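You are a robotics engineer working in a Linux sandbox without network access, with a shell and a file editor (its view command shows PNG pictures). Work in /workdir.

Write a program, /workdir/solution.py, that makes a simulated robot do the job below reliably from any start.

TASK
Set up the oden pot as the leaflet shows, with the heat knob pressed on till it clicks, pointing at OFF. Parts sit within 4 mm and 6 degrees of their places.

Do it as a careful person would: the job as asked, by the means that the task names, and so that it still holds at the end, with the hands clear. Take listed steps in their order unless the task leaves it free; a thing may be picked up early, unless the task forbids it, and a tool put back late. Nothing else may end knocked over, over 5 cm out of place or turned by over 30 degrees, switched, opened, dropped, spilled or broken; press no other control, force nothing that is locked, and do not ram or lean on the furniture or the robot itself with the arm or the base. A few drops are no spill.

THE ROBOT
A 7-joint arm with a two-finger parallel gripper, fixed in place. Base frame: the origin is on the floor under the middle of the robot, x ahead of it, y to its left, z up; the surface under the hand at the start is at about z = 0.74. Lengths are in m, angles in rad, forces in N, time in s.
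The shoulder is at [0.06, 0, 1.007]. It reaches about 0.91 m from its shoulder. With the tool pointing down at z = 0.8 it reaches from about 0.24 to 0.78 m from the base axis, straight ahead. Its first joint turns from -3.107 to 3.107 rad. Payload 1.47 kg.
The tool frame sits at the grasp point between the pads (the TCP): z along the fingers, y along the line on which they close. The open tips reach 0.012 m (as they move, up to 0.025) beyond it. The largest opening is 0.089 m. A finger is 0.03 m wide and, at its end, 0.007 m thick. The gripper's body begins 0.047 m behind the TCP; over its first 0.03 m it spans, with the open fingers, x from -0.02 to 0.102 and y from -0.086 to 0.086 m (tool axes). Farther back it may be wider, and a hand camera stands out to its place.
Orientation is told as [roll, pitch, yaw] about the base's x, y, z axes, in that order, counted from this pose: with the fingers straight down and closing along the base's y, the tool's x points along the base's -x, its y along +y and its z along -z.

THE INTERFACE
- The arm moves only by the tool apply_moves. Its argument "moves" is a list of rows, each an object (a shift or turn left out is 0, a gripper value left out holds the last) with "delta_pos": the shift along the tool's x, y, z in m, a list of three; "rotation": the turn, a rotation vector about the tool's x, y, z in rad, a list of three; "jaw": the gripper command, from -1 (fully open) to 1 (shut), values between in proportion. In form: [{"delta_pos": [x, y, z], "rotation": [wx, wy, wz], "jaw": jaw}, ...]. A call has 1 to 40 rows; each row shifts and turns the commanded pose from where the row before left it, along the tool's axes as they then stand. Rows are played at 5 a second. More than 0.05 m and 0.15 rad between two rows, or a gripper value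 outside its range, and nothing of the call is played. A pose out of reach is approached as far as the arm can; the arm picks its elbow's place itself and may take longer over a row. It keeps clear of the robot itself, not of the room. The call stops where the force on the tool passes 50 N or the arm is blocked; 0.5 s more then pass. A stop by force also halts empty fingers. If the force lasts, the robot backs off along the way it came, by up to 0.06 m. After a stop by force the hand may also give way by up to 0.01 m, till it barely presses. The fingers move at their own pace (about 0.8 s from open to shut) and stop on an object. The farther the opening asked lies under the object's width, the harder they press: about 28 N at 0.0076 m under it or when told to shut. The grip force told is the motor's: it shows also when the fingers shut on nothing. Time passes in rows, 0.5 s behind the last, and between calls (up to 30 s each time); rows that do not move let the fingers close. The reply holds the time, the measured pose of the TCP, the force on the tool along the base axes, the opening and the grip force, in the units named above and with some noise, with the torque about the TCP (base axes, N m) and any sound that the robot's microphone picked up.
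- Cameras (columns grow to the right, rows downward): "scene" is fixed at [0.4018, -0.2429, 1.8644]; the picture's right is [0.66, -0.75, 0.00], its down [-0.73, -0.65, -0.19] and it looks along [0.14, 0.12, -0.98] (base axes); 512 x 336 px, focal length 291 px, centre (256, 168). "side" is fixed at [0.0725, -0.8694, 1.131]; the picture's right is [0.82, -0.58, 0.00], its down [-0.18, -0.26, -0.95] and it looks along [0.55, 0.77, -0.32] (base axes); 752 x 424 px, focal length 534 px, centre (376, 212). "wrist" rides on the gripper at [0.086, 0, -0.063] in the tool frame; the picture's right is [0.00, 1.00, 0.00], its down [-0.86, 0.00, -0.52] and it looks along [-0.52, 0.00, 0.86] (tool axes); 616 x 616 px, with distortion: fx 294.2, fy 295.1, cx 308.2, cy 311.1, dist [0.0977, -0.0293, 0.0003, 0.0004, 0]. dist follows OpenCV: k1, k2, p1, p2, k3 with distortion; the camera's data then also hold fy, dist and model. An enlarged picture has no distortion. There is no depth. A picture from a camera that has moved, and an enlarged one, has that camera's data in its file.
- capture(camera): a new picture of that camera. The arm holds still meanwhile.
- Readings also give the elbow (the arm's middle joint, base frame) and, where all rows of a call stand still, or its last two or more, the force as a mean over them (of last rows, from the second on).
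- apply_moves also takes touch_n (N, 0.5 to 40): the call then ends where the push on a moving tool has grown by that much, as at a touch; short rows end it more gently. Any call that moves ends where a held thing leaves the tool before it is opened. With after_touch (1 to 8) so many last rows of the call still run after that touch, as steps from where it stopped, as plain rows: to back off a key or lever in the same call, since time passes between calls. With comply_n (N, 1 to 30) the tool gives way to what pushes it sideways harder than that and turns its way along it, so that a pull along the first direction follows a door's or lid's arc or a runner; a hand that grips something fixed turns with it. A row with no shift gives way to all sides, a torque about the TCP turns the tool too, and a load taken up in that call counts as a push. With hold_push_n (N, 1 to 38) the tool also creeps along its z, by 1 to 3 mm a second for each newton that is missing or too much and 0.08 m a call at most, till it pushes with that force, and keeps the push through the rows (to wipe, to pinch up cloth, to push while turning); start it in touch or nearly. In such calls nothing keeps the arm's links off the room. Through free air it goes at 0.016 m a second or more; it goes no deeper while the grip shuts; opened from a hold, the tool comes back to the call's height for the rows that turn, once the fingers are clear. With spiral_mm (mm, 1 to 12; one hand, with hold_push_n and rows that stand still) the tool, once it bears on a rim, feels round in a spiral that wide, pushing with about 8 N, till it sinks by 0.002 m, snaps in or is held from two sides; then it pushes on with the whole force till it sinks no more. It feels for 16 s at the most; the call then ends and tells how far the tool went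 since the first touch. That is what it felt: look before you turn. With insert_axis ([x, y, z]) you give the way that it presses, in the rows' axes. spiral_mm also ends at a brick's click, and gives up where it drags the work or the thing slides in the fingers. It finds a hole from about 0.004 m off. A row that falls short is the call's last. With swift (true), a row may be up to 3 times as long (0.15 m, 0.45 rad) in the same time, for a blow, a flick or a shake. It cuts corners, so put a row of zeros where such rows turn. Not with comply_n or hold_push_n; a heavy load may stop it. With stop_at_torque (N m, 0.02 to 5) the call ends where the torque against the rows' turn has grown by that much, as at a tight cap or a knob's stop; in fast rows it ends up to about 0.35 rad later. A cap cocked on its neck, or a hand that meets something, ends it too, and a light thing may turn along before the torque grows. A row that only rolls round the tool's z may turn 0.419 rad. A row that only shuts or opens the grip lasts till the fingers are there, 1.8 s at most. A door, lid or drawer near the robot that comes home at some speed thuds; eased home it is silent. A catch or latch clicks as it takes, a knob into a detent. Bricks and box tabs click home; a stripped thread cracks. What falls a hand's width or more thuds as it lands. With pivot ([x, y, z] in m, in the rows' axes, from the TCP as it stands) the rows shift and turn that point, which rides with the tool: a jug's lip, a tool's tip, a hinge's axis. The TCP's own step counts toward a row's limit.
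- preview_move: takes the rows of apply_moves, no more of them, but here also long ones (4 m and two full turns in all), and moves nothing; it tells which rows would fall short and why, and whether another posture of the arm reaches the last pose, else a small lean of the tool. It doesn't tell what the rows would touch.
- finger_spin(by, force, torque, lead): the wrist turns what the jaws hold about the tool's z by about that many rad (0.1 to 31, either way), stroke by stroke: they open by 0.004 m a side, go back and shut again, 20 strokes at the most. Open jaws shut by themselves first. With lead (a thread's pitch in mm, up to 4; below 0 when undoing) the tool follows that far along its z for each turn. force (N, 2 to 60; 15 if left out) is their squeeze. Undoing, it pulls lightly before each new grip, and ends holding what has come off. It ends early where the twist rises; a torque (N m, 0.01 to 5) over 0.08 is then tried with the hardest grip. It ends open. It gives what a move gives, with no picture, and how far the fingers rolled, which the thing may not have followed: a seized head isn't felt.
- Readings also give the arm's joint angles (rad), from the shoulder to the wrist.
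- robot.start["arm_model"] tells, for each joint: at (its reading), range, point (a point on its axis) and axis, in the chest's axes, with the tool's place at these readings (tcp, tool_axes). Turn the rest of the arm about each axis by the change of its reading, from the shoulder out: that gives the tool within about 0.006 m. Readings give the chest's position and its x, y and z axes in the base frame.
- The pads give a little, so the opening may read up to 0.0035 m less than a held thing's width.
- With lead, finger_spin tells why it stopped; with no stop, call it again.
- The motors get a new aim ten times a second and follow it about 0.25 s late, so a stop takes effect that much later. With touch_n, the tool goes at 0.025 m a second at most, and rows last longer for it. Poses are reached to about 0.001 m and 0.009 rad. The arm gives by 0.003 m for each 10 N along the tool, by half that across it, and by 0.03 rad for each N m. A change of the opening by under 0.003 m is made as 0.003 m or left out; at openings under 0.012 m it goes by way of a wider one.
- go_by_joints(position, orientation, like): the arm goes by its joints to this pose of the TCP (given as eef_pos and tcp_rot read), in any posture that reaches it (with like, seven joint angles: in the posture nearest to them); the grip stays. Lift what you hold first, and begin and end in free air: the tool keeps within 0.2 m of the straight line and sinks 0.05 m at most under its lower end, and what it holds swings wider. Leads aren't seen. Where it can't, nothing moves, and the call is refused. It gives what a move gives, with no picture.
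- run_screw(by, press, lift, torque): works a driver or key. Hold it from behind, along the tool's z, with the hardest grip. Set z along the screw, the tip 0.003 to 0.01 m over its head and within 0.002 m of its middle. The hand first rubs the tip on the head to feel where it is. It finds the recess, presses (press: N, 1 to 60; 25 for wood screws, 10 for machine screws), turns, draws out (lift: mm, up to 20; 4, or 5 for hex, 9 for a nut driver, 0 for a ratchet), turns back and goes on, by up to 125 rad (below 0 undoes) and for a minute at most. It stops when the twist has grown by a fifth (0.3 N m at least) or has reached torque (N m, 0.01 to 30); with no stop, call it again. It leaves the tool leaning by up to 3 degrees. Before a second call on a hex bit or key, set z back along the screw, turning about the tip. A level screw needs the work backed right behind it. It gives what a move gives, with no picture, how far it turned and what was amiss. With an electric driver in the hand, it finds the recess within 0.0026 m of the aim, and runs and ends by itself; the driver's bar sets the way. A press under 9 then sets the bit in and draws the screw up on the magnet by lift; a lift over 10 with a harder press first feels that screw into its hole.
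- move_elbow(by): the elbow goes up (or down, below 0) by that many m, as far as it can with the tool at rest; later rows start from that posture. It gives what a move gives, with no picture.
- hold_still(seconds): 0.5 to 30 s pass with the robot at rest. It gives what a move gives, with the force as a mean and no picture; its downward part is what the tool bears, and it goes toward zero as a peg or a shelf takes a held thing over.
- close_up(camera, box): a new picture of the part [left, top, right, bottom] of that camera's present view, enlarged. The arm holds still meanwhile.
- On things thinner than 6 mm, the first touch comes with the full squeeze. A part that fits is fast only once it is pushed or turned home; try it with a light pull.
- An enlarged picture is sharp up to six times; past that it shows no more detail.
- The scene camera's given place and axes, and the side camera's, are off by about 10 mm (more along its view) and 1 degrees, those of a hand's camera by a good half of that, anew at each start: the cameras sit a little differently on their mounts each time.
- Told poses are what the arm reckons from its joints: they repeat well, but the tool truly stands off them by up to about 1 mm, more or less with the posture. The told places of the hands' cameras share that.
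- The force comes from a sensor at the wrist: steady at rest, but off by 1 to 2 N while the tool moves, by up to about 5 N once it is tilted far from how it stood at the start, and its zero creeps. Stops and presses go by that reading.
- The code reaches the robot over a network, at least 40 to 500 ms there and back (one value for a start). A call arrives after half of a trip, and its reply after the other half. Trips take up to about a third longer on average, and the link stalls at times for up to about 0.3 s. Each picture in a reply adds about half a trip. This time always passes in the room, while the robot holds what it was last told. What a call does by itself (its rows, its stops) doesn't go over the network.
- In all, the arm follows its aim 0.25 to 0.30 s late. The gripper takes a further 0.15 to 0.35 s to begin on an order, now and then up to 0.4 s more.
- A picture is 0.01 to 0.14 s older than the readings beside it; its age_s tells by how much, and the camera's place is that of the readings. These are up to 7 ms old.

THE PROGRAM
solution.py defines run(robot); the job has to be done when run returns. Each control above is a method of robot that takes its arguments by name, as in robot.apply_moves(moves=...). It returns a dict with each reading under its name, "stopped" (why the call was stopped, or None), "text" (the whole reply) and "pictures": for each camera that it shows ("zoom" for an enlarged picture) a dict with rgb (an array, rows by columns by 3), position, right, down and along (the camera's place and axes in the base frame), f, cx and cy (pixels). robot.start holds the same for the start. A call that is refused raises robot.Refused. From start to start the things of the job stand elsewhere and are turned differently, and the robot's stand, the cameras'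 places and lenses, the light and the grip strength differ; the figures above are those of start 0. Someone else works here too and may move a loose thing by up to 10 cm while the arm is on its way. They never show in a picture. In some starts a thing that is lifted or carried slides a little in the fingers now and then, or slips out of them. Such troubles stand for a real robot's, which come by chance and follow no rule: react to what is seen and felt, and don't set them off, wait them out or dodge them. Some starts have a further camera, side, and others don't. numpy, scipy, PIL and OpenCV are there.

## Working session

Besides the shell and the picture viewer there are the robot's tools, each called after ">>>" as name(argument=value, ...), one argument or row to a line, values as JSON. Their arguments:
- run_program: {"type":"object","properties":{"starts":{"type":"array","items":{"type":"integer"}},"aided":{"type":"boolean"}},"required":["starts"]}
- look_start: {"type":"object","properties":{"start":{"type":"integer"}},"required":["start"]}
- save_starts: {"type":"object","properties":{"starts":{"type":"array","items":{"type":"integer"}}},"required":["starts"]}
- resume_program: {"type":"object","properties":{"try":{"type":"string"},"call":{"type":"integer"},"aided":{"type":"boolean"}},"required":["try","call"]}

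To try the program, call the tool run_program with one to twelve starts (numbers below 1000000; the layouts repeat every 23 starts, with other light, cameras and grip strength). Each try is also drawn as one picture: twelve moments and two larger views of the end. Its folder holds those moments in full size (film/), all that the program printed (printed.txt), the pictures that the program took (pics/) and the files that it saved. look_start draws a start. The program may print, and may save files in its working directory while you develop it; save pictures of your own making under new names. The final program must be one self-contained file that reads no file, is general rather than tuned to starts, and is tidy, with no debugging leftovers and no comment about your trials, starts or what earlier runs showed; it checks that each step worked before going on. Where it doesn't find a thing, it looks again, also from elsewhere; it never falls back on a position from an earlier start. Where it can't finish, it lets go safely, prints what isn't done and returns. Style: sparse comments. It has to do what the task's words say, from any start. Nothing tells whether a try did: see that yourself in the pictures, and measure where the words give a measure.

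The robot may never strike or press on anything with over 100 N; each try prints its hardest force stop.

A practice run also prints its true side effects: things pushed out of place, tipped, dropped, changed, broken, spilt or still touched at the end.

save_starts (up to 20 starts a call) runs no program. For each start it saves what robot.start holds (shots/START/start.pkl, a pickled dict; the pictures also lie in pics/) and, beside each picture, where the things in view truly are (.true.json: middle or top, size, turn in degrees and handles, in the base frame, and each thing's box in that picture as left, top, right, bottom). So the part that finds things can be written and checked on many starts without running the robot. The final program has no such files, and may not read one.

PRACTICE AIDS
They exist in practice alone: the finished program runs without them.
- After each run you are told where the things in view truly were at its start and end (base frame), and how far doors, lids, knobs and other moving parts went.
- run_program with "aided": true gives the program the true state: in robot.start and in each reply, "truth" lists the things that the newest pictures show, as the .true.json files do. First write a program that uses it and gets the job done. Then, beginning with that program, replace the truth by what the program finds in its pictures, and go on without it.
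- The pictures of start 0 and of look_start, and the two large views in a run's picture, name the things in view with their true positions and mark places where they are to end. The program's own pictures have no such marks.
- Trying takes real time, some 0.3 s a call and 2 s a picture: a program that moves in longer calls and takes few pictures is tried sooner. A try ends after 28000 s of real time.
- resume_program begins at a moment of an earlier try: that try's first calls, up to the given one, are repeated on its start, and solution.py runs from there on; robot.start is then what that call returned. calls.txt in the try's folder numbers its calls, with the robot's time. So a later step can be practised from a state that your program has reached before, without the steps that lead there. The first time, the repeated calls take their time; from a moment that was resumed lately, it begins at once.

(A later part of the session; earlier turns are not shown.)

```bash
cd /workdir; wc -l dev/src/*.py; cat runs/038_start283/dev.txt | tail -80
```

```text
   215 dev/src/a_geom.py
   151 dev/src/b_kinds.py
   149 dev/src/c_arm.py
   140 dev/src/d_view.py
   182 dev/src/e_plan.py
   239 dev/src/f_find.py
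   842 dev/src/g_job.py
    38 dev/src/x1.py
    12 dev/src/x2.py
    15 dev/src/x3.py
    36 dev/src/x_drops.py
    26 dev/src/x_resume.py
    38 dev/src/y_truth.py
    46 dev/src/z_aid.py
    15 dev/src/zz_run.py
  2144 total
49/20 heat knob: final [ 0.  0. nan  4. 34. 55.  0.  0.  0.] [ 0.69 -0.85  0.77  0.    0.    1.05] -> [ 0.52  0.23  0.84  0.   -0.   -1.7 ]
54/21 heat knob: confirm s0.00 q0.91 moved [-0.5 -0.3  0. ] err [-0.6  0.3 -0.4] y-0.0 t0/0
63/22 heat knob: hold s0.00 q0.60 moved [-0.   0.3  0.7] err [ 0.1  1.  -0.1] y-0.3 t1/0
63/22 oden heater: pot s0.00 q0.88 moved [-0.1 -0.1 -0. ] err [-0.   0.9 -0. ] y-0.2 t0/0
66/22 heat knob: lowered h 1.3 spot [0. 0. 0.]
72/24 oden heater: pot s0.00 q0.88 moved [ 0.4 -0.3  0. ] err [ 0.3  0.6 -0. ] y-0.2 t0/0
73/25 heat knob: check free 0.80 s0.00 q0.81 moved [-0.4 -0.2 -1.3] err [-0.3  0.9 -1.4] y-0.3 t0/0
73/25 heat knob: error [-0.01  0.95  0.  ] -0.2
79/25 heat knob: press [-1.91 -0.39  6.53] [0.3  0.53 0.8 ]
80/25 heat knob: press [-5.01  0.01 13.33] [0.3  0.43 0.5 ]
   !! 81 apply_moves snap None
81/25 heat knob: press [-8.61 -0.59 19.13] [ 0.2   0.63 -0.4 ]
87/27 oden heater: pot s0.00 q0.89 moved [0.2 0.3 0. ] err [ 0.5  0.9 -0. ] y-0.2 t0/0
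88/28 heat knob: check free 0.80 s0.00 q0.81 moved [0.5 0.2 0. ] err [ 0.2  0.2 -0.4] y-0.2 t0/0
88/28 heat knob: error [-0.06  0.64 -0.  ] -0.0
94/30 inner pan: measure s2.56 q0.82 moved [-0.7 -1.4 -0. ] err [-0.8 -0.5 -0. ] y0.1 t0/0
94/30 inner pan: error [367.72 142.9  -24.  ] 3.3
94/30 inner pan: final [ 0.   78.6   1.57 48.    3.   25.    0.    0.    0.  ] [ 0.47  0.92  0.81 -0.   -0.    0.53] -> [ 0.36 -0.02  0.84  0.   -0.    1.41]
99/31 inner pan: confirm s0.00 q0.84 moved [ 0.4 -0.1 -0.3] err [-0.3 -0.5 -0.3] y0.2 t0/0
108/32 inner pan: lean 0.0 s0.00 q0.00 moved [0. 0. 0.] err [ 0.5 -0.3  1.8] y0.0 t0/1
108/32 oden heater: pot s0.00 q0.67 moved [-0.   0.1  0. ] err [ 0.5  1.  -0. ] y0.2 t0/0
111/32 inner pan: lowered h 0.2 spot [0. 0. 0.]
118/34 oden heater: pot s0.00 q0.77 moved [ 0.2 -0.  -0. ] err [ 0.6  0.9 -0. ] y-0.0 t0/0
119/35 inner pan: check free 0.81 s0.00 q0.82 moved [-0.5  1.1 -1. ] err [ 0.   0.6 -0. ] y0.1 t0/0
119/35 inner pan: error [ 0.17  0.24 -0.  ] 0.1
128/39 divider stand: stand s3.46 q0.78 moved [-0.2 -0.8 -0. ] err [-0.7  0.7 -0. ] y0.3 t0/0
128/39 long divider: measure s2.40 q0.58 moved [ 0.1 -0.7 -0. ] err [-1.  -0.  -0.1] y0.1 t4/4
128/39 long divider: error [-368.8   156.08  -17.54] 44.0
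128/39 long divider: final [ 0.    0.    1.57 30.    3.   15.    0.    0.    0.  ] [ 0.73  0.45  0.8   0.01 -0.07 -1.42] -> [ 0.44 -0.05  0.82  0.   -0.    1.45]
132/40 long divider: confirm s0.00 q0.41 moved [0.4 0.1 0. ] err [-0.6  0.1 -0.1] y0.0 t4/4
143/41 oden heater: pot s0.00 q0.85 moved [-1.  -0.6 -0. ] err [-0.3  0.4 -0. ] y-0.2 t0/0
143/41 inner pan: refit s0.00 q0.86 moved [ 0.9  0.3 -0. ] err [-0.1  0.3 -0. ] y0.1 t0/0
146/41 long divider: lowered h 0.6 spot [0. 0. 0.]
152/43 oden heater: pot s0.00 q0.85 moved [0.7 0.3 0. ] err [ 0.4  0.7 -0. ] y-0.0 t0/0
152/43 inner pan: refit s0.00 q0.80 moved [-0.5  0.2 -0. ] err [ 0.1  0.9 -0. ] y0.0 t0/0
153/44 long divider: check free 0.61 s0.00 q0.62 moved [-0.4  0.8 -0.6] err [-1.   0.4 -0.5] y-0.0 t0/0
153/44 long divider: error [0.47 0.21 0.  ] -0.1
161/48 divider stand: stand s3.77 q0.84 moved [ 2.5  1.5 -0. ] err [-1.2  0.2 -0. ] y-0.1 t0/0
161/48 short divider: measure s2.95 q0.72 moved [ 2.5  0.4 -0.2] err [-1.  -0.1 -0.2] y-0.1 t0/0
161/48 short divider: error [132.31 308.91 -17.69] -46.2
161/48 short divider: final [42.    0.    1.57 30.    3.   15.    0.    0.    0.  ] [ 0.7   0.38  0.8   0.    0.   -1.36] -> [ 0.49  0.01  0.82  0.   -0.   -0.19]
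166/49 short divider: confirm s0.00 q0.86 moved [0.2 0.4 0.1] err [-0.7  0.2 -0.1] y-0.1 t0/0
176/50 oden heater: pot s0.00 q0.79 moved [-0.5  0.4 -0. ] err [-0.1  1.1 -0. ] y-0.2 t0/0
176/50 inner pan: refit s0.00 q0.79 moved [ 0.5 -0.3 -0. ] err [ 0.   0.9 -0. ] y0.1 t0/0
179/50 short divider: lowered h 1.1 spot [0. 0. 0.]
186/52 oden heater: pot s0.00 q0.83 moved [0.7 0.3 0. ] err [ 0.6  1.3 -0. ] y-0.0 t0/0
186/52 inner pan: refit s0.00 q0.79 moved [-0.1  0.1 -0. ] err [-0.3  1.3 -0. ] y0.0 t0/0
187/53 short divider: check free 0.82 s0.00 q0.82 moved [-0.1  0.3 -0.8] err [-0.2  0.9 -0.5] y-0.1 t0/0
187/53 short divider: error [-0.19 -0.06  0.  ] -0.1
195/57 divider stand: stand s4.81 q0.86 moved [ 0.1 -0.  -0. ] err [-1.   0.1 -0. ] y-0.2 t0/0
195/57 short divider: measure s2.56 q0.75 moved [ 2.4  0.5 -0.2] err [-1.  -0.1 -0.2] y-0.2 t0/0
195/57 short divider: error [105.47 355.99 -17.75] -46.2
195/57 short divider: final [42.    0.    1.57 30.    3.   15.    0.    0.    0.  ] [ 0.67  0.37  0.8   0.    0.   -1.35] -> [ 0.48 -0.13  0.82  0.   -0.   -0.04]
200/58 short divider: confirm s0.00 q0.80 moved [0.1 0.1 0.1] err [-0.9  0.  -0.2] y-0.1 t0/0
210/59 oden heater: pot s0.00 q0.68 moved [-0.7 -1.2 -0. ] err [-0.1  0.1 -0. ] y-0.4 t0/0
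210/59 inner pan: refit s0.00 q0.85 moved [ 0.7  0.7 -0. ] err [-0.5  0.8 -0. ] y0.0 t0/0
213/59 short divider: lowered h 0.8 spot [0. 0. 0.]
220/61 oden heater: pot s0.00 q0.81 moved [ 0.7  1.  -0. ] err [ 0.6  1.2 -0. ] y-0.0 t0/0
220/61 inner pan: refit s0.00 q0.81 moved [-0.7 -0.9 -0. ] err [-0.3  0.9 -0. ] y-0.0 t0/0
221/62 short divider: check free 0.58 s0.00 q0.58 moved [-0.1  0.2 -0.8] err [-1.3  0.8 -0.5] y0.0 t0/0
221/62 short divider: error [-0.65 -0.61  0.  ] 0.1
225/64 tofu basket: measure s0.80 q0.67 moved [ 4.9 -0.9 -0. ] err [454.8 218.    0.5] y-0.4 t0/0 <<<
225/64 tofu basket: error [  -5.22 -258.88  -27.5 ] 7.7
225/64 tofu basket: TROUBLE the hand cannot get at it
239/67 tofu basket: find s1.01 q0.76 err [454.4 213.3   0.5] y-3.6 t0/0 <<<
239/67 tofu basket: find fallen s-0.35 q0.48 err [496.5 214.1 209.7] y-88.1 t59/0 <<<
243/69 tofu basket: measure s0.75 q0.74 moved [-0.1  4.4  0. ] err [454.3 217.6   0.5] y0.4 t0/0 <<<
243/69 tofu basket: error [  -5.62 -258.36  -27.5 ] 8.4
243/69 tofu basket: TROUBLE the hand cannot get at it
257/72 tofu basket: find s1.10 q0.78 err [454.4 213.7   0.5] y-3.0 t0/0 <<<
257/72 tofu basket: find fallen s-0.45 q0.41 err [486.4 232.6 218.3] y88.1 t27/0 <<<
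261/74 tofu basket: measure s0.86 q0.69 moved [0.3 4.6 0. ] err [454.7 218.3   0.5] y0.5 t0/0 <<<
261/74 tofu basket: error [  -4.88 -258.69  -27.5 ] 8.5
261/74 tofu basket: TROUBLE the hand cannot get at it
274/77 tofu basket: find s1.00 q0.76 err [454.5 213.7   0.5] y-3.1 t0/0 <<<
274/77 tofu basket: find fallen s-0.23 q0.38 err [493.4 213.3 212.2] y0.8 t37/0 <<<
278/79 tofu basket: measure s0.74 q0.73 moved [-4.2  5.2  0. ] err [450.3 218.9   0.5] y0.6 t0/0 <<<
278/79 tofu basket: error [  -5.1  -254.23  -27.5 ] 8.6
278/79 tofu basket: TROUBLE the hand cannot get at it
not done (the tofu basket would not go into its place): tofu basket, pierced lid, plain lid, sake warmer, mustard pot
```

```bash
cd /workdir/dev; cat src/a_geom.py src/b_kinds.py src/c_arm.py
```

```text
"""Sets up the oden pot in the leaflet's order, measuring everything with the hand camera."""
from collections import namedtuple
from itertools import chain, islice, product

import cv2
import numpy as np
from scipy.optimize import least_squares
from scipy.spatial import ConvexHull
from scipy.spatial.transform import Rotation

MM = 1e-3
PI = np.pi
TABLE = 0.74
SHOULDER = np.array([0.06, 0.0])
DOWN = np.diag([1.0, -1.0, -1.0])
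RANDOM = np.random.default_rng(0)


class Trouble(Exception):
    """A step did not work out."""


class Stuck(Exception):
    """There is no way to go on."""


# ---------------------------------------------------------------- geometry

def turn(vector):
    return cv2.Rodrigues(np.array(vector, float))[0]


def about_z(angle):
    return turn([0, 0, angle])


def rotvec(R):
    return Rotation.from_matrix(R[:3, :3]).as_rotvec()


def frame(position=(0, 0, 0), R=np.eye(3)):
    T = np.eye(4)
    T[:3, :3], T[:3, 3] = R, position
    return T


def straight(T):
    """Takes the rounding errors out of a frame."""
    return frame(T[:3, 3], turn(rotvec(T)))


def upright(x, y, z, yaw=0.0):
    return frame((x, y, z), about_z(yaw))


def inverse(T):
    return frame(-T[:3, :3].T @ T[:3, 3], T[:3, :3].T)


def apply(T, points):
    return np.asarray(points) @ T[:3, :3].T + T[:3, 3]


def shifted(T, x=0.0, y=0.0, z=0.0):
    return frame((x, y, z)) @ T


def yaw_of(T):
    return np.arctan2(T[1, 0] - T[0, 1], T[0, 0] + T[1, 1])


def tilt_of(T):
    return np.arccos(np.clip(T[2, 2], -1, 1))


def wrap(angle, period=2 * PI):
    return (angle + period / 2) % period - period / 2


def unit(vectors):
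    return vectors / (np.linalg.norm(vectors, axis=-1, keepdims=True) + 1e-12)


def to_polar(T):
    """Radius, azimuth, height, lean (two values) and heading of a tool pose, seen from the shoulder."""
    x, y = T[:2, 3] - SHOULDER
    azimuth = np.arctan2(y, x)
    R = about_z(-azimuth) @ T[:3, :3]
    lean = unit(np.cross([0, 0, -1.0], R[:, 2])) * np.arccos(np.clip(-R[2, 2], -1, 1))
    flat = turn(-lean) @ R
    return np.array([np.hypot(x, y), azimuth, T[2, 3], lean[0], lean[1], np.arctan2(flat[1, 0], flat[0, 0])])


def from_polar(state):
    radius, azimuth, height, lean_x, lean_y, heading = state
    x, y = SHOULDER + radius * np.array([np.cos(azimuth), np.sin(azimuth)])
    return frame((x, y, height), about_z(azimuth) @ turn([lean_x, lean_y, 0]) @ about_z(heading) @ DOWN)


def oblong(x0, x1, y0, y1, z):
    return np.array([[x0, y0, z], [x1, y0, z], [x1, y1, z], [x0, y1, z]]) * MM


def ring(radius, z, x=0.0, y=0.0, count=16):
    a = (np.arange(count) + 0.5) * 2 * PI / count
    return np.c_[x + radius * np.cos(a), y + radius * np.sin(a), np.full(count, z)] * MM


def along(a, b, spacing):
    return np.linspace(a, b, int(np.linalg.norm(b - a) / spacing) + 2)


class Solid:
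    """A convex body between two outlines."""

    def __init__(self, first, second):
        self.first, self.second = first, second
        self.corners = np.vstack([first, second])
        self.planes = np.unique(ConvexHull(self.corners).equations.round(6), axis=0)

    def skin(self, spacing):
        """Points on its sides and ends."""
        rims = []
        for outline in (self.first, self.second):
            centre = outline.mean(0)
            for share in np.linspace(0, 1, int(np.abs(outline - centre).max() / spacing) + 2)[1:-1]:
                rims.append(centre + share * (outline - centre))
        for share in np.linspace(0, 1, int(np.abs(self.second - self.first).max() / spacing) + 2):
            rims.append(self.first + share * (self.second - self.first))
        return np.vstack([along(a, b, spacing)[1:] for rim in rims for a, b in zip(rim, np.roll(rim, 1, 0))])

    def hides(self, eye, points, margin):
        """Which points are behind it, seen from the eye; a margin above zero swells it."""
        normals, offsets = self.planes[:, :3], self.planes[:, 3] - margin
        here, there = points @ normals.T + offsets, normals @ eye + offsets
        cross = here / np.where(here == there, 1e-12, here - there)
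        enter = np.where(here > 0, np.where(there > 0, 2, cross), 0).max(1)
        leave = np.where((here <= 0) & (there > 0), cross, 1).min(1)
        return enter < leave

    def distances(self, eye, rays):
        """How far along each ray it lies; infinite where the ray misses it."""
        planes = self.planes.astype(np.float32)
        rates = planes[:, :3] @ rays.T
        cross = -(planes[:, :3] @ eye + planes[:, 3])[:, None] / np.where(rates == 0, 1e-9, rates)
        enter, leave = np.where(rates < 0, cross, 0).max(0), np.where(rates >= 0, cross, np.inf).min(0)
        return np.where(enter < leave, enter, np.inf)


def box(x0, x1, y0, y1, z0, z1):
    return Solid(oblong(x0, x1, y0, y1, z0), oblong(x0, x1, y0, y1, z1))


def drum(r0, r1, z0, z1, x=0.0, y=0.0):
    return Solid(ring(r0, z0, x, y), ring(r1, z1, x, y))


def tray(x, y, wall, floor, top):
    return [box(-x, x, -y, y, 0, floor), box(-x, x, -y, wall - y, 0, top), box(-x, x, y - wall, y, 0, top),
            box(-x, wall - x, -y, y, 0, top), box(x - wall, x, -y, y, 0, top)]


# An edge point is a row: place, direction, the normals of its two faces, and 1 if it only shows as a contour.

UP = np.array([0, 0, 1.0])


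def stroke(a, b, first, second, spacing=5.0, contour=0):
    a, b = np.array(a, float), np.array(b, float)
    count = max(2, int(np.linalg.norm(b - a) / spacing))
    points = a + (b - a) * np.linspace(0, 1, count + 2)[1:-1, None]
    return np.c_[points * MM, np.tile(np.r_[unit(b - a), first, second, contour], (count, 1))]


def outline(corners, normal, spacing=5.0):
    return np.vstack([stroke(a, b, normal, normal, spacing) for a, b in zip(corners, np.roll(corners, -1, 0))])


def brim(x0, x1, y0, y1, z, up=1, out=1, spacing=5.0):
    """The four edges between a level face and the walls that face out or in."""
    corners = oblong(x0, x1, y0, y1, z) / MM
    return np.vstack([stroke(a, b, up * UP, out * unit(np.cross(b - a, UP)), spacing)
                      for a, b in zip(corners, np.roll(corners, -1, 0))])


def posts(x, y, z0, z1, spacing=5.0):
    return np.vstack([stroke((i * x, j * y, z0), (i * x, j * y, z1), (i, 0, 0), (0, j, 0), spacing)
                      for i, j in product((1, -1), repeat=2)])


def circle(radius, z, first=(0, 1), second=(0, 1), x=0.0, y=0.0, count=36):
    """The faces' normals are given as outward and upward parts."""
    out = ring(1 / MM, 0, count=count)
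    return np.c_[ring(radius, z, x, y, count), np.cross(UP, out), first[0] * out + first[1] * UP,
                 second[0] * out + second[1] * UP, np.zeros(count)]


def flank(r0, r1, z0, z1, spacing=5.0):
    out = ring(1 / MM, 0, count=32)
    normals = np.roll(out, 1, 0) + out + 2 * (r0 - r1) / (z1 - z0) * UP
    return np.vstack([stroke(r0 * o + z0 * UP, r1 * o + z1 * UP, a, b, spacing, 1)
                      for o, a, b in zip(out, normals, np.roll(normals, -1, 0))])


def dots(places, z):
    """Points that show from all sides."""
    return np.array([[x * MM, y * MM, z * MM, 1, 0, 0, *UP, *-UP, 0] for x, y in places])


def facing(edges, eyes):
    """Which edge points are turned to each eye."""
    first, second = [eyes @ n.T > (n * edges[:, :3]).sum(1) for n in (edges[:, 6:9], edges[:, 9:12])]
    return np.where(edges[:, 12] > 0, first != second, first | second)


# ---------------------------------------------------------------- the things (mm, from the middle of their foot)

# across: the closing line's angle, None on round things; floor: lowest height for the fingertips;
# slack: how far the closing line may be off, so that the thing turns into line; rough: a cost, on grips that
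# only serve to set it down elsewhere; side: the roll about x after which this is a grip from above.
Grip = namedtuple('Grip', 'x y across floor width opening slack rough side', defaults=(0.0, 0.0, 0.0))


# Bounds on warmth, greenness and brightness, counted from the table's colour.
COLOURS = {'table': ((-1, -1, -9), (0.1, 1, 9)), 'grey': ((0.22, -0.04, -9), (0.52, 0.04, 9)),
           'white': ((0.22, -0.04, 0.15), (0.52, 0.04, 9)), 'dark': ((0.2, -0.04, -9), (0.5, 0.06, -0.15)),
           'wood': ((0.58, 0.025, -9), (1.2, 0.16, 9)), 'brown': ((0.55, -0.2, -9), (1.3, -0.02, 0.3)),
           'cool': ((-1, -1, -9), (0.5, 1, 9)), 'warm': ((0.35, -0.03, -9), (1.2, 0.16, 9)),
           'copper': ((1.0, -1, -9), (9, 0.02, -0.1)), 'yellow': ((0.4, 0.05, -9), (1.5, 1, 9))}


class Kind:
    """period: the turn after which it looks the same; sides: the quarter turns by which it can topple."""

    def __init__(self, name, solids, edges, paint, period, grips=(), details=(), sides=0):
        self.name, self.solids, self.period, self.grips, self.sides = name, solids, period, grips, sides
        self.round = any(grip.across is None for grip in grips)
        self.edges = np.vstack([*edges, *details])
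        self.sketch = np.random.default_rng(0).permutation(np.vstack(edges))[:200]
        self.paint = np.vstack([np.zeros((0, 13))] + list(paint.values()))
        self.tints = np.array([list(COLOURS).index(colour) for colour, spots in paint.items() for _ in spots], int)
        self.skin = np.vstack([solid.skin(0.012) for solid in solids])
        self.height = self.skin[:, 2].max()
        self.radius = np.linalg.norm(self.skin[:, :2], axis=1).max()
        self.middle = frame((0, 0, self.height / 2))

    def rolled(self, angle):
        """A turn about the line through its middle along x."""
        return self.middle @ frame(R=turn([angle, 0, 0])) @ inverse(self.middle)


def divider(name, half, slots, mouth, spots):
    """The slots run from the middle height to the edge at the height of the mouth."""
    edges, holes = [posts(half, 1.5, 0, 56), brim(-half, half, -1.5, 1.5, 56 - mouth, up=np.sign(28 - mouth))], []
    for left, right in zip([-half] + [x + 4.3 for x in slots], [x - 4.3 for x in slots] + [half]):
        edges.append(brim(left, right, -1.5, 1.5, mouth, up=np.sign(mouth - 28)))
    for side, x, end in product((1, -1), slots, (1, -1)):
        edges.append(stroke((x + 2.2 * end, 1.5 * side, 28), (x + 2.2 * end, 1.5 * side, 5 + 0.82 * mouth), (0, side, 0), (0, side, 0), 3))
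    for side, column, z in product((1, -1), range(-8, 9), (32.1, 43.4)):
        x = 12.05 * column
        if abs(x) < half - 8 and min(abs(x - slot) for slot in slots) > 6:
            holes += [np.r_[(x + 2 * i) * MM, 1.5 * side * MM, (z + 2 * j) * MM, j, 0, i, 0, side, 0, 0, side, 0, 0]
                      for i, j in ((1, 0), (-1, 0), (0, 1), (0, -1))]
    grips = [Grip(x, 0, PI / 2, 30, 3, 15) for x in spots]
    grips += [Grip(x, 0, PI / 2, floor, 3, 15, 0, floor / 20 - 1, side)
              for x, floor, side in product((0, 42, -42, half - 24, 24 - half, half - 10, 10 - half), (30, 41, 49), (0, PI))]
    grips += [Grip(x, 0, PI / 2, 27.7, 56, 68, 0, 2, side) for x, side in product((0, 20, -20, 45, -45), (PI / 2, -PI / 2))]
    return Kind(name, [box(-half, half, -1.5, 1.5, 0, 56)], edges, {}, PI, grips, details=holes, sides=2)


def lid(name, period, pierced):
    grips = [Grip(x, 0, PI / 2, 17, 12, 35) for x in (0, 15, -15)]
    grips += [Grip(x, 0, PI / 2, 17, 12, 70, 0.9, 0.5) for x in (0, 25, -25)]
    edges = [brim(-55, 55, -83, 83, 14), brim(-55, 55, -83, 83, 5.3, up=-1), brim(-45.5, 45.5, -5.5, 5.5, 35.5)]
    board, middle = dots(product((-49, 20, 49), (-76, -40, 0, 40, 76)), 12), dots(ring(9 / MM, 0, -16.3 / MM, 39.3 / MM, 5)[:, :2], 10)
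    if pierced:
        edges.append(circle(27, 14, x=-16.3, y=39.3, count=60))
    paint = {'wood': board, 'cool': middle} if pierced else {'wood': np.vstack([board, middle, middle * np.r_[-1, -1, np.ones(11)]])}
    return Kind(name, [box(-55, 55, -83, 83, 5.3, 14), box(-46, 46, -6, 6, 14, 36), box(-45, 45, -70, 70, 0, 5.3)],
                edges, paint, period, grips)


HEATER = Kind('oden heater',
              [box(-156, 156, -95, 95, 0, 24), box(-156, 156, -95, -83, 0, 70), box(-156, 156, 83, 95, 0, 70),
               box(-156, -144, -95, 95, 0, 70), box(82, 156, -95, 95, 0, 70), drum(3, 3, 70, 82, 119, -45),
               drum(25, 25, 70, 80, 119, 42)],
              [outline(oblong(84.2, 154.2, -80, -10, 70.3) / MM, UP, 3), circle(66, 24.7, x=-31, count=80), circle(19.8, 24.7, x=-31),
               brim(-155, 155, -94.4, 94.4, 70, spacing=8), circle(25, 80, x=119, y=42)],
              {'brown': dots([*product((-150, -75, 0, 75, 150), (-89, 89)), (-150, -30), (-150, 30), (95, 3), (145, 3)], 70),
               'white': dots(product((100, 138), (-64, -45, -26)), 70), 'grey': circle(42, 24.7, x=-31, count=8)}, 2 * PI)
STAND = Kind('divider stand', [box(-65, 65, -50, 50, 0, 24)],
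             [brim(-65, 65, -50, 50, 0, up=-1), posts(65, 50, 0, 24)]
             + [brim(-65, 65, *ends, 24, spacing=8) for ends in ((-50, -38.3), (-33.7, -2.3), (2.3, 33.7), (38.3, 50))],
             {'wood': dots(product((-56, -20, 20, 56), (-44, -18, 18, 44)), 22)}, PI)
LEAFLET = Kind('leaflet', [Solid(oblong(0, 193, -210, 210, 0), oblong(136, 142, -210, 210, 265))],
               [outline([(138, 210, 265), (0, 210, 1), (0, -210, 1), (138, -210, 265)], (-0.87, 0, 0.5), 10)],
               {'white': outline([(135, 204, 260), (3, 204, 6), (3, -204, 6), (135, -204, 260)], (-0.87, 0, 0.5), 40)}, 2 * PI)
KNOB = Kind('heat knob', [drum(17, 15.6, 0, 19.2)],
            [circle(15.6, 19.2, (1, 0.3)), circle(17, 0, (1, 0), (0, -1)), flank(17, 17, 0, 11, 3), circle(4, 0, (0, -1), (0, -1), count=16),
             outline([(4.25, 13.2, 20), (4.25, -4, 20), (0, -16.8, 20), (-4.25, -4, 20), (-4.25, 13.2, 20)], UP, 1.5)],
            {'dark': dots(product((-10, 10), (-6, 0, 6)), 15), 'white': stroke((0, -10, 20), (0, 14, 20), UP, UP, 7)},
            2 * PI, [Grip(0, 0, None, 4, 34, 55), Grip(0, 0, None, 3, 34, 55, 0, 0.5, PI)], sides=2)
PAN = Kind('inner pan', tray(110, 80, 2.8, 3.5, 70),
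           [brim(-110, 110, -80, 80, 70), brim(-107.2, 107.2, -77.2, 77.2, 70, out=-1), posts(110, 80, 0, 70, 8),
            brim(-110, 110, -80, 80, 0, up=-1, spacing=12), brim(-107.2, 107.2, -77.2, 77.2, 3.5, up=0, out=-1, spacing=12)],
           {'grey': dots(product((-100, -35, 35, 100), (-70, 0, 70)), 66)}, PI, [Grip(0, y, PI / 2, 48, 3, 25) for y in (78.6, -78.6)])
LONG = divider('long divider', 106, (-36.2, 36.2), 56, (0, 20, -20, 45, -45))
SHORT = divider('short divider', 76, (0,), 0, (28, -28, 42, -42))
SLOTS = ((LONG, 36), (SHORT, 0), (SHORT, -36))
RACK = Kind('loaded stand', STAND.solids + [box(-kind.radius / MM, kind.radius / MM, y - 1.5, y + 1.5, 10, 66) for kind, y in SLOTS],
            [brim(-kind.radius / MM, kind.radius / MM, y + 2.5, y + 5.5, 66) for kind, y in SLOTS] + [STAND.edges[::3]],
            {'warm': dots(product((-45, 0, 45), (-44, -18, 18)), 24)}, 2 * PI)
BASKET = Kind('tofu basket', tray(28, 28, 2, 3, 33) + [box(-25.3, 25.3, -2, 2, 0, 57)],
              [brim(-28, 28, -28, 28, 33, spacing=3), brim(-25.3, 25.3, -2, 2, 57, spacing=3), brim(-27, 27, -27, 27, 0, up=-1),
               posts(27, 27, 0, 32), posts(25.3, 2, 35, 57)],
              {'copper': np.vstack([dots(product((-20, 20), repeat=2), z) for z in (6, 25)] + [dots([(-18, 0), (0, 0), (18, 0)], 48)])}, PI,
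              [Grip(0, 0, PI / 2, 36, 4, 22), Grip(0, 0, PI / 2, 40, 4, 14), Grip(0, 0, PI / 2, 36, 4, 45, 0.6, 0.5),
               *[Grip(0, 0, across, floor, 56, 84, 0.3, 0.5, side) for across in (0, PI / 2) for floor, side in ((8, 0), (32, PI))]],
              sides=2)
PIERCED = lid('pierced lid', 2 * PI, True)
PLAIN = lid('plain lid', PI, False)
WARMER = Kind('sake warmer', [drum(24.7, 24.7, 0, 125)],
              [circle(24.5, 125, (1, 0)), circle(21.5, 125), circle(24.9, 118, (1, 0), (1, 0)), circle(24.9, 100, (1, 0), (1, 0)),
               circle(24.5, 0, (1, 0), (0, -1)), flank(24.5, 24.5, 0, 125, 8)],
              {'yellow': circle(24.9, 109, (1, 0), (1, 0), count=16), 'dark': circle(12, 125, count=6)}, 0,
              [Grip(0, 0, None, 101, 49, 68), Grip(0, 0, None, 50, 49, 68, 0, 0.05)], sides=1)
MUSTARD = Kind('mustard pot', [drum(19, 23.2, 0, 14), drum(23.2, 23.2, 14, 40), drum(21, 18, 40, 46), drum(5, 6, 46, 55)],
               [circle(6, 55, (1, 0), count=16), circle(18.1, 45.9, (1, 1)), circle(20.7, 42.3, (1, 1), (1, 1)),
                circle(23.2, 40, (1, 0), (1, 1)), circle(19, 0, (1, 0), (0, -1)), flank(23.2, 23.2, 16, 40)],
               {'yellow': circle(23.2, 26, (1, 0), (1, 0), count=16), 'brown': circle(12, 46, count=8)}, 0,
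               [Grip(0, 0, None, 15, 46, 66)], sides=1)

FENCE = Kind('room beside the table', [box(0, 300, -600, 600, 0, 500)], [posts(1, 1, 0, 1)], {}, PI)


def joined(things):
    """The first thing with the others in it, as one kind that shows what is seen from above."""
    places = [inverse(things[0].pose) @ thing.pose for thing in things]
    solids = [Solid(apply(T, solid.first), apply(T, solid.second)) for T, thing in zip(places, things) for solid in thing.kind.solids]

    def from_above(rows, T):
        rows = np.c_[apply(T, rows[:, :3]), (rows[:, 3:12].reshape(-1, 3) @ T[:3, :3].T).reshape(-1, 9), rows[:, 12]]
        return rows[~np.any([solid.hides(UP, rows[:, :3], -0.001) for solid in solids], axis=0)]

    kind = things[0].kind
    paint = {list(COLOURS)[tint]: from_above(kind.paint[kind.tints == tint], places[0]) for tint in set(kind.tints)}
    return Kind(kind.name, solids, [from_above(thing.kind.edges, T) for T, thing in zip(places, things)], paint, kind.period)


class Thing:
    """pose is None while it is not known; last is where it was then seen or lost; sure: it needs no closer look."""

    def __init__(self, kind, pose=None):
        self.kind, self.pose, self.last, self.sure, self.placed = kind, pose, None, False, False
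        self.tries, self.cramped, self.failed_holds, self.past_pushes = 0, False, [], []

    def meets(self, points):
        local = apply(inverse(self.pose), points)
        return any((local @ solid.planes[:, :3].T + solid.planes[:, 3] < 0.001).all(1).any() for solid in self.kind.solids)

    def lose(self):
        self.last = self.last if self.pose is None else self.pose
        self.pose, self.sure, self.placed = None, False, False



# ---------------------------------------------------------------- the arm

def tip_reach(width):
    """How far the fingertips stand beyond the TCP at an opening."""
    return np.interp(width / MM, [0, 12, 34, 50, 70, 89], [24.7, 25.3, 24.8, 23.1, 18.9, 12.5]) * MM


def finger_solids(width):
    """Each finger is a pad, a rib on its back and a knuckle."""
    half, tip = width / MM / 2, tip_reach(width) / MM
    parts = [box(-15, 15, half, half + 7.3, tip - 38, tip), box(-7, 7, half, half + 15, tip - 38, tip - 8),
             Solid(oblong(-15, 15, half, half + 15, tip - 38), oblong(-15, 15, half, half + 42, -47))]
    return parts + [Solid(part.first * [1, -1, 1], part.second * [1, -1, 1]) for part in parts]


PALM = np.vstack([solid.skin(0.015) for solid in (box(-25, 25, -86, 86, -85, -47), box(0, 104, -30, 30, -95, -45),
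                                                  drum(48, 48, -270, -85))])
BALL = unit(np.array([p for p in product(np.linspace(-1, 1, 7), repeat=3) if max(map(abs, p)) == 1 and p[2] <= 0]))
FELL_SHORT = 'the arm fell short'


class Arm:
    def __init__(self, robot):
        self.robot = robot
        start, model = robot.start, robot.start['arm_model']
        chest = frame(start['chest position'], np.array(start['chest axes']).T)
        self.zero, self.limits = np.array(model['at']), np.array(model['range'])
        self.pivots, self.axes = apply(chest, model['point']), unit(np.array(model['axis']) @ chest[:3, :3].T)
        self.tool = chest @ frame(model['tcp'], Rotation.from_matrix(np.array(model['tool_axes']).T).as_matrix())
        self.sounds = []
        self.read(start)
        self.aim = self.pose

    def forward(self, joints):
        R, shift, pivots, axes = np.eye(3), np.zeros(3), [], []
        for pivot, axis, angle in zip(self.pivots, self.axes, joints - self.zero):
            pivots.append(R @ pivot + shift)
            axes.append(R @ axis)
            R = R @ turn(axis * angle)
            shift = pivots[-1] - R @ pivot
        return frame(shift, R) @ self.tool, np.array(pivots), np.array(axes)

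    def solve(self, T):
        """Joint angles for a pose with the elbow up, or None where it is too near the arm's limits."""
        _, azimuth, _, _, _, heading = to_polar(T)
        joints = np.array([azimuth, 0.3, 0, 1.4, 0, 1.3, -heading])
        for _ in range(25):
            now, pivots, axes = self.forward(joints)
            error = np.r_[T[:3, 3] - now[:3, 3], cv2.Rodrigues(T[:3, :3] @ now[:3, :3].T)[0].ravel()]
            if np.abs(error).max() < 1e-4:
                inside = np.all(joints > self.limits[:, 0] + 0.1) and np.all(joints < self.limits[:, 1] - 0.1)
                return joints if inside and joints[3] > 0.66 and joints[5] > 0.12 and abs(joints[6]) < 2.7 else None
            jacobian = np.vstack([np.cross(axes, now[:3, 3] - pivots).T, axes.T])
            jacobian[:, 2] = 0
            step = jacobian.T @ np.linalg.solve(jacobian @ jacobian.T + 1e-5 * np.eye(6), error)
            joints += step * min(1, 0.4 / np.abs(step).max())
            joints[3] = max(joints[3], 0.5)
        return None

    def within_reach(self, T):
        """The pose, leaned outward or righted as far as it takes to reach it."""
        state = to_polar(T)
        for angle, way in product(np.arange(0, 1.2, 0.04), ([0, 1], unit(state[3:5]))):
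            leaned = from_polar(state - angle * np.r_[0, 0, 0, way, 0])
            if self.solve(leaned) is not None:
                return leaned
        return T

    def link_points(self, joints):
        pivots = self.forward(joints)[1]
        wrist, elbow = pivots[5], pivots[3]
        return np.vstack([wrist + 0.075 * BALL] + [wrist + s * (elbow - wrist) + 0.06 * BALL for s in (0.25, 0.5)])

    def read(self, reply):
        R = Rotation.from_euler('xyz', reply['tcp_rot']).as_matrix() @ np.diag([-1.0, 1, -1])
        self.reply, self.pose, self.width = reply, frame(reply['eef_pos'], R), reply['width']
        self.joints = np.array(reply['joint angles'])
        self.sounds += [reply['heard']] if reply.get('heard') else []
        return reply

    def jump(self, T):
        """Goes to a pose by the joints, which also sets the posture right."""
        joints = self.solve(T)
        angles = Rotation.from_matrix(T[:3, :3] @ np.diag([-1.0, 1, -1])).as_euler('xyz')
        try:
            reply = self.robot.go_by_joints(position=T[:3, 3].tolist(), orientation=angles.tolist(),
                                            like=None if joints is None else joints.tolist())
        except self.robot.Refused:
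            return False
        self.read(reply)
        self.aim = self.pose if reply['stopped'] else T
        return not reply['stopped']

    def play(self, poses, **options):
        """Runs through the poses, a row each; tells why it was stopped, if it was."""
        for first in range(0, len(poses), 40):
            batch = [self.aim] + list(poses[first:first + 40])
            steps = [inverse(a) @ b for a, b in zip(batch, batch[1:])]
            rows = [{'delta_pos': step[:3, 3].tolist(), 'rotation': rotvec(step).tolist()} for step in steps]
            stopped = self.read(self.robot.apply_moves(moves=rows, **options))['stopped']
            self.aim = batch[-1]
            if 'out of reach' in self.reply['text'] or np.linalg.norm((self.aim - self.pose)[:3, 3]) > 0.03:
                stopped = stopped or FELL_SHORT
            if stopped:
                kept = np.linalg.norm(rotvec(inverse(self.aim) @ self.pose)) < 0.012
                self.aim = frame(self.pose[:3, 3], (self.aim if kept else self.pose)[:3, :3])
                return stopped
        return None

    def line(self, T, pace=0.02, **options):
        shift, twist = T[:3, 3] - self.aim[:3, 3], rotvec(inverse(self.aim) @ T)
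        count = int(max(np.linalg.norm(shift) / pace, np.linalg.norm(twist) / 0.07)) + 1
        shares = np.arange(1, count + 1) / count
        return self.play([frame(self.aim[:3, 3] + s * shift, self.aim[:3, :3] @ turn(s * twist)) for s in shares], **options)

    def settle(self, T):
        """Goes to a nearby pose and takes out any drift between the aim and the measured pose."""
        for _ in range(3):
            stopped = self.line(T, touch_n=10)
            error = inverse(T) @ self.pose
            if stopped or (np.linalg.norm(error[:3, 3]) < 0.001 and np.linalg.norm(rotvec(error)) < 0.01):
                return stopped
            self.aim = self.pose
        return None

    def set_opening(self, width):
        self.read(self.robot.apply_moves(moves=[{'jaw': float(np.clip(1 - width / 0.0445, -1, 1))}, {}]))
        return self.width

    def feel(self):
        """The force and the torque on the resting tool."""
        reply = self.read(self.robot.hold_still(seconds=0.5))
        return np.array([reply['mean force'], reply['ft_torque']])


def spread(states, pace):
    """Rows through polar waypoints, easing off at each one."""
    poses = []
    for a, b in zip(states, states[1:]):
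        change = b - a
        length = max(np.linalg.norm(change[:3] * [1, max(a[0], b[0]), 1]) / pace,
                     (abs(change[1] + change[5]) + np.linalg.norm(change[3:5]) + 0.5 * abs(change[1])) / (2.8 * pace))
        if length > 0.01:
            weights = np.ones(int(length) + 2)
            weights[[0, -1]] = 0.5
            poses += [from_polar(a + share * change) for share in np.cumsum(weights) / weights.sum()]
    return poses
```

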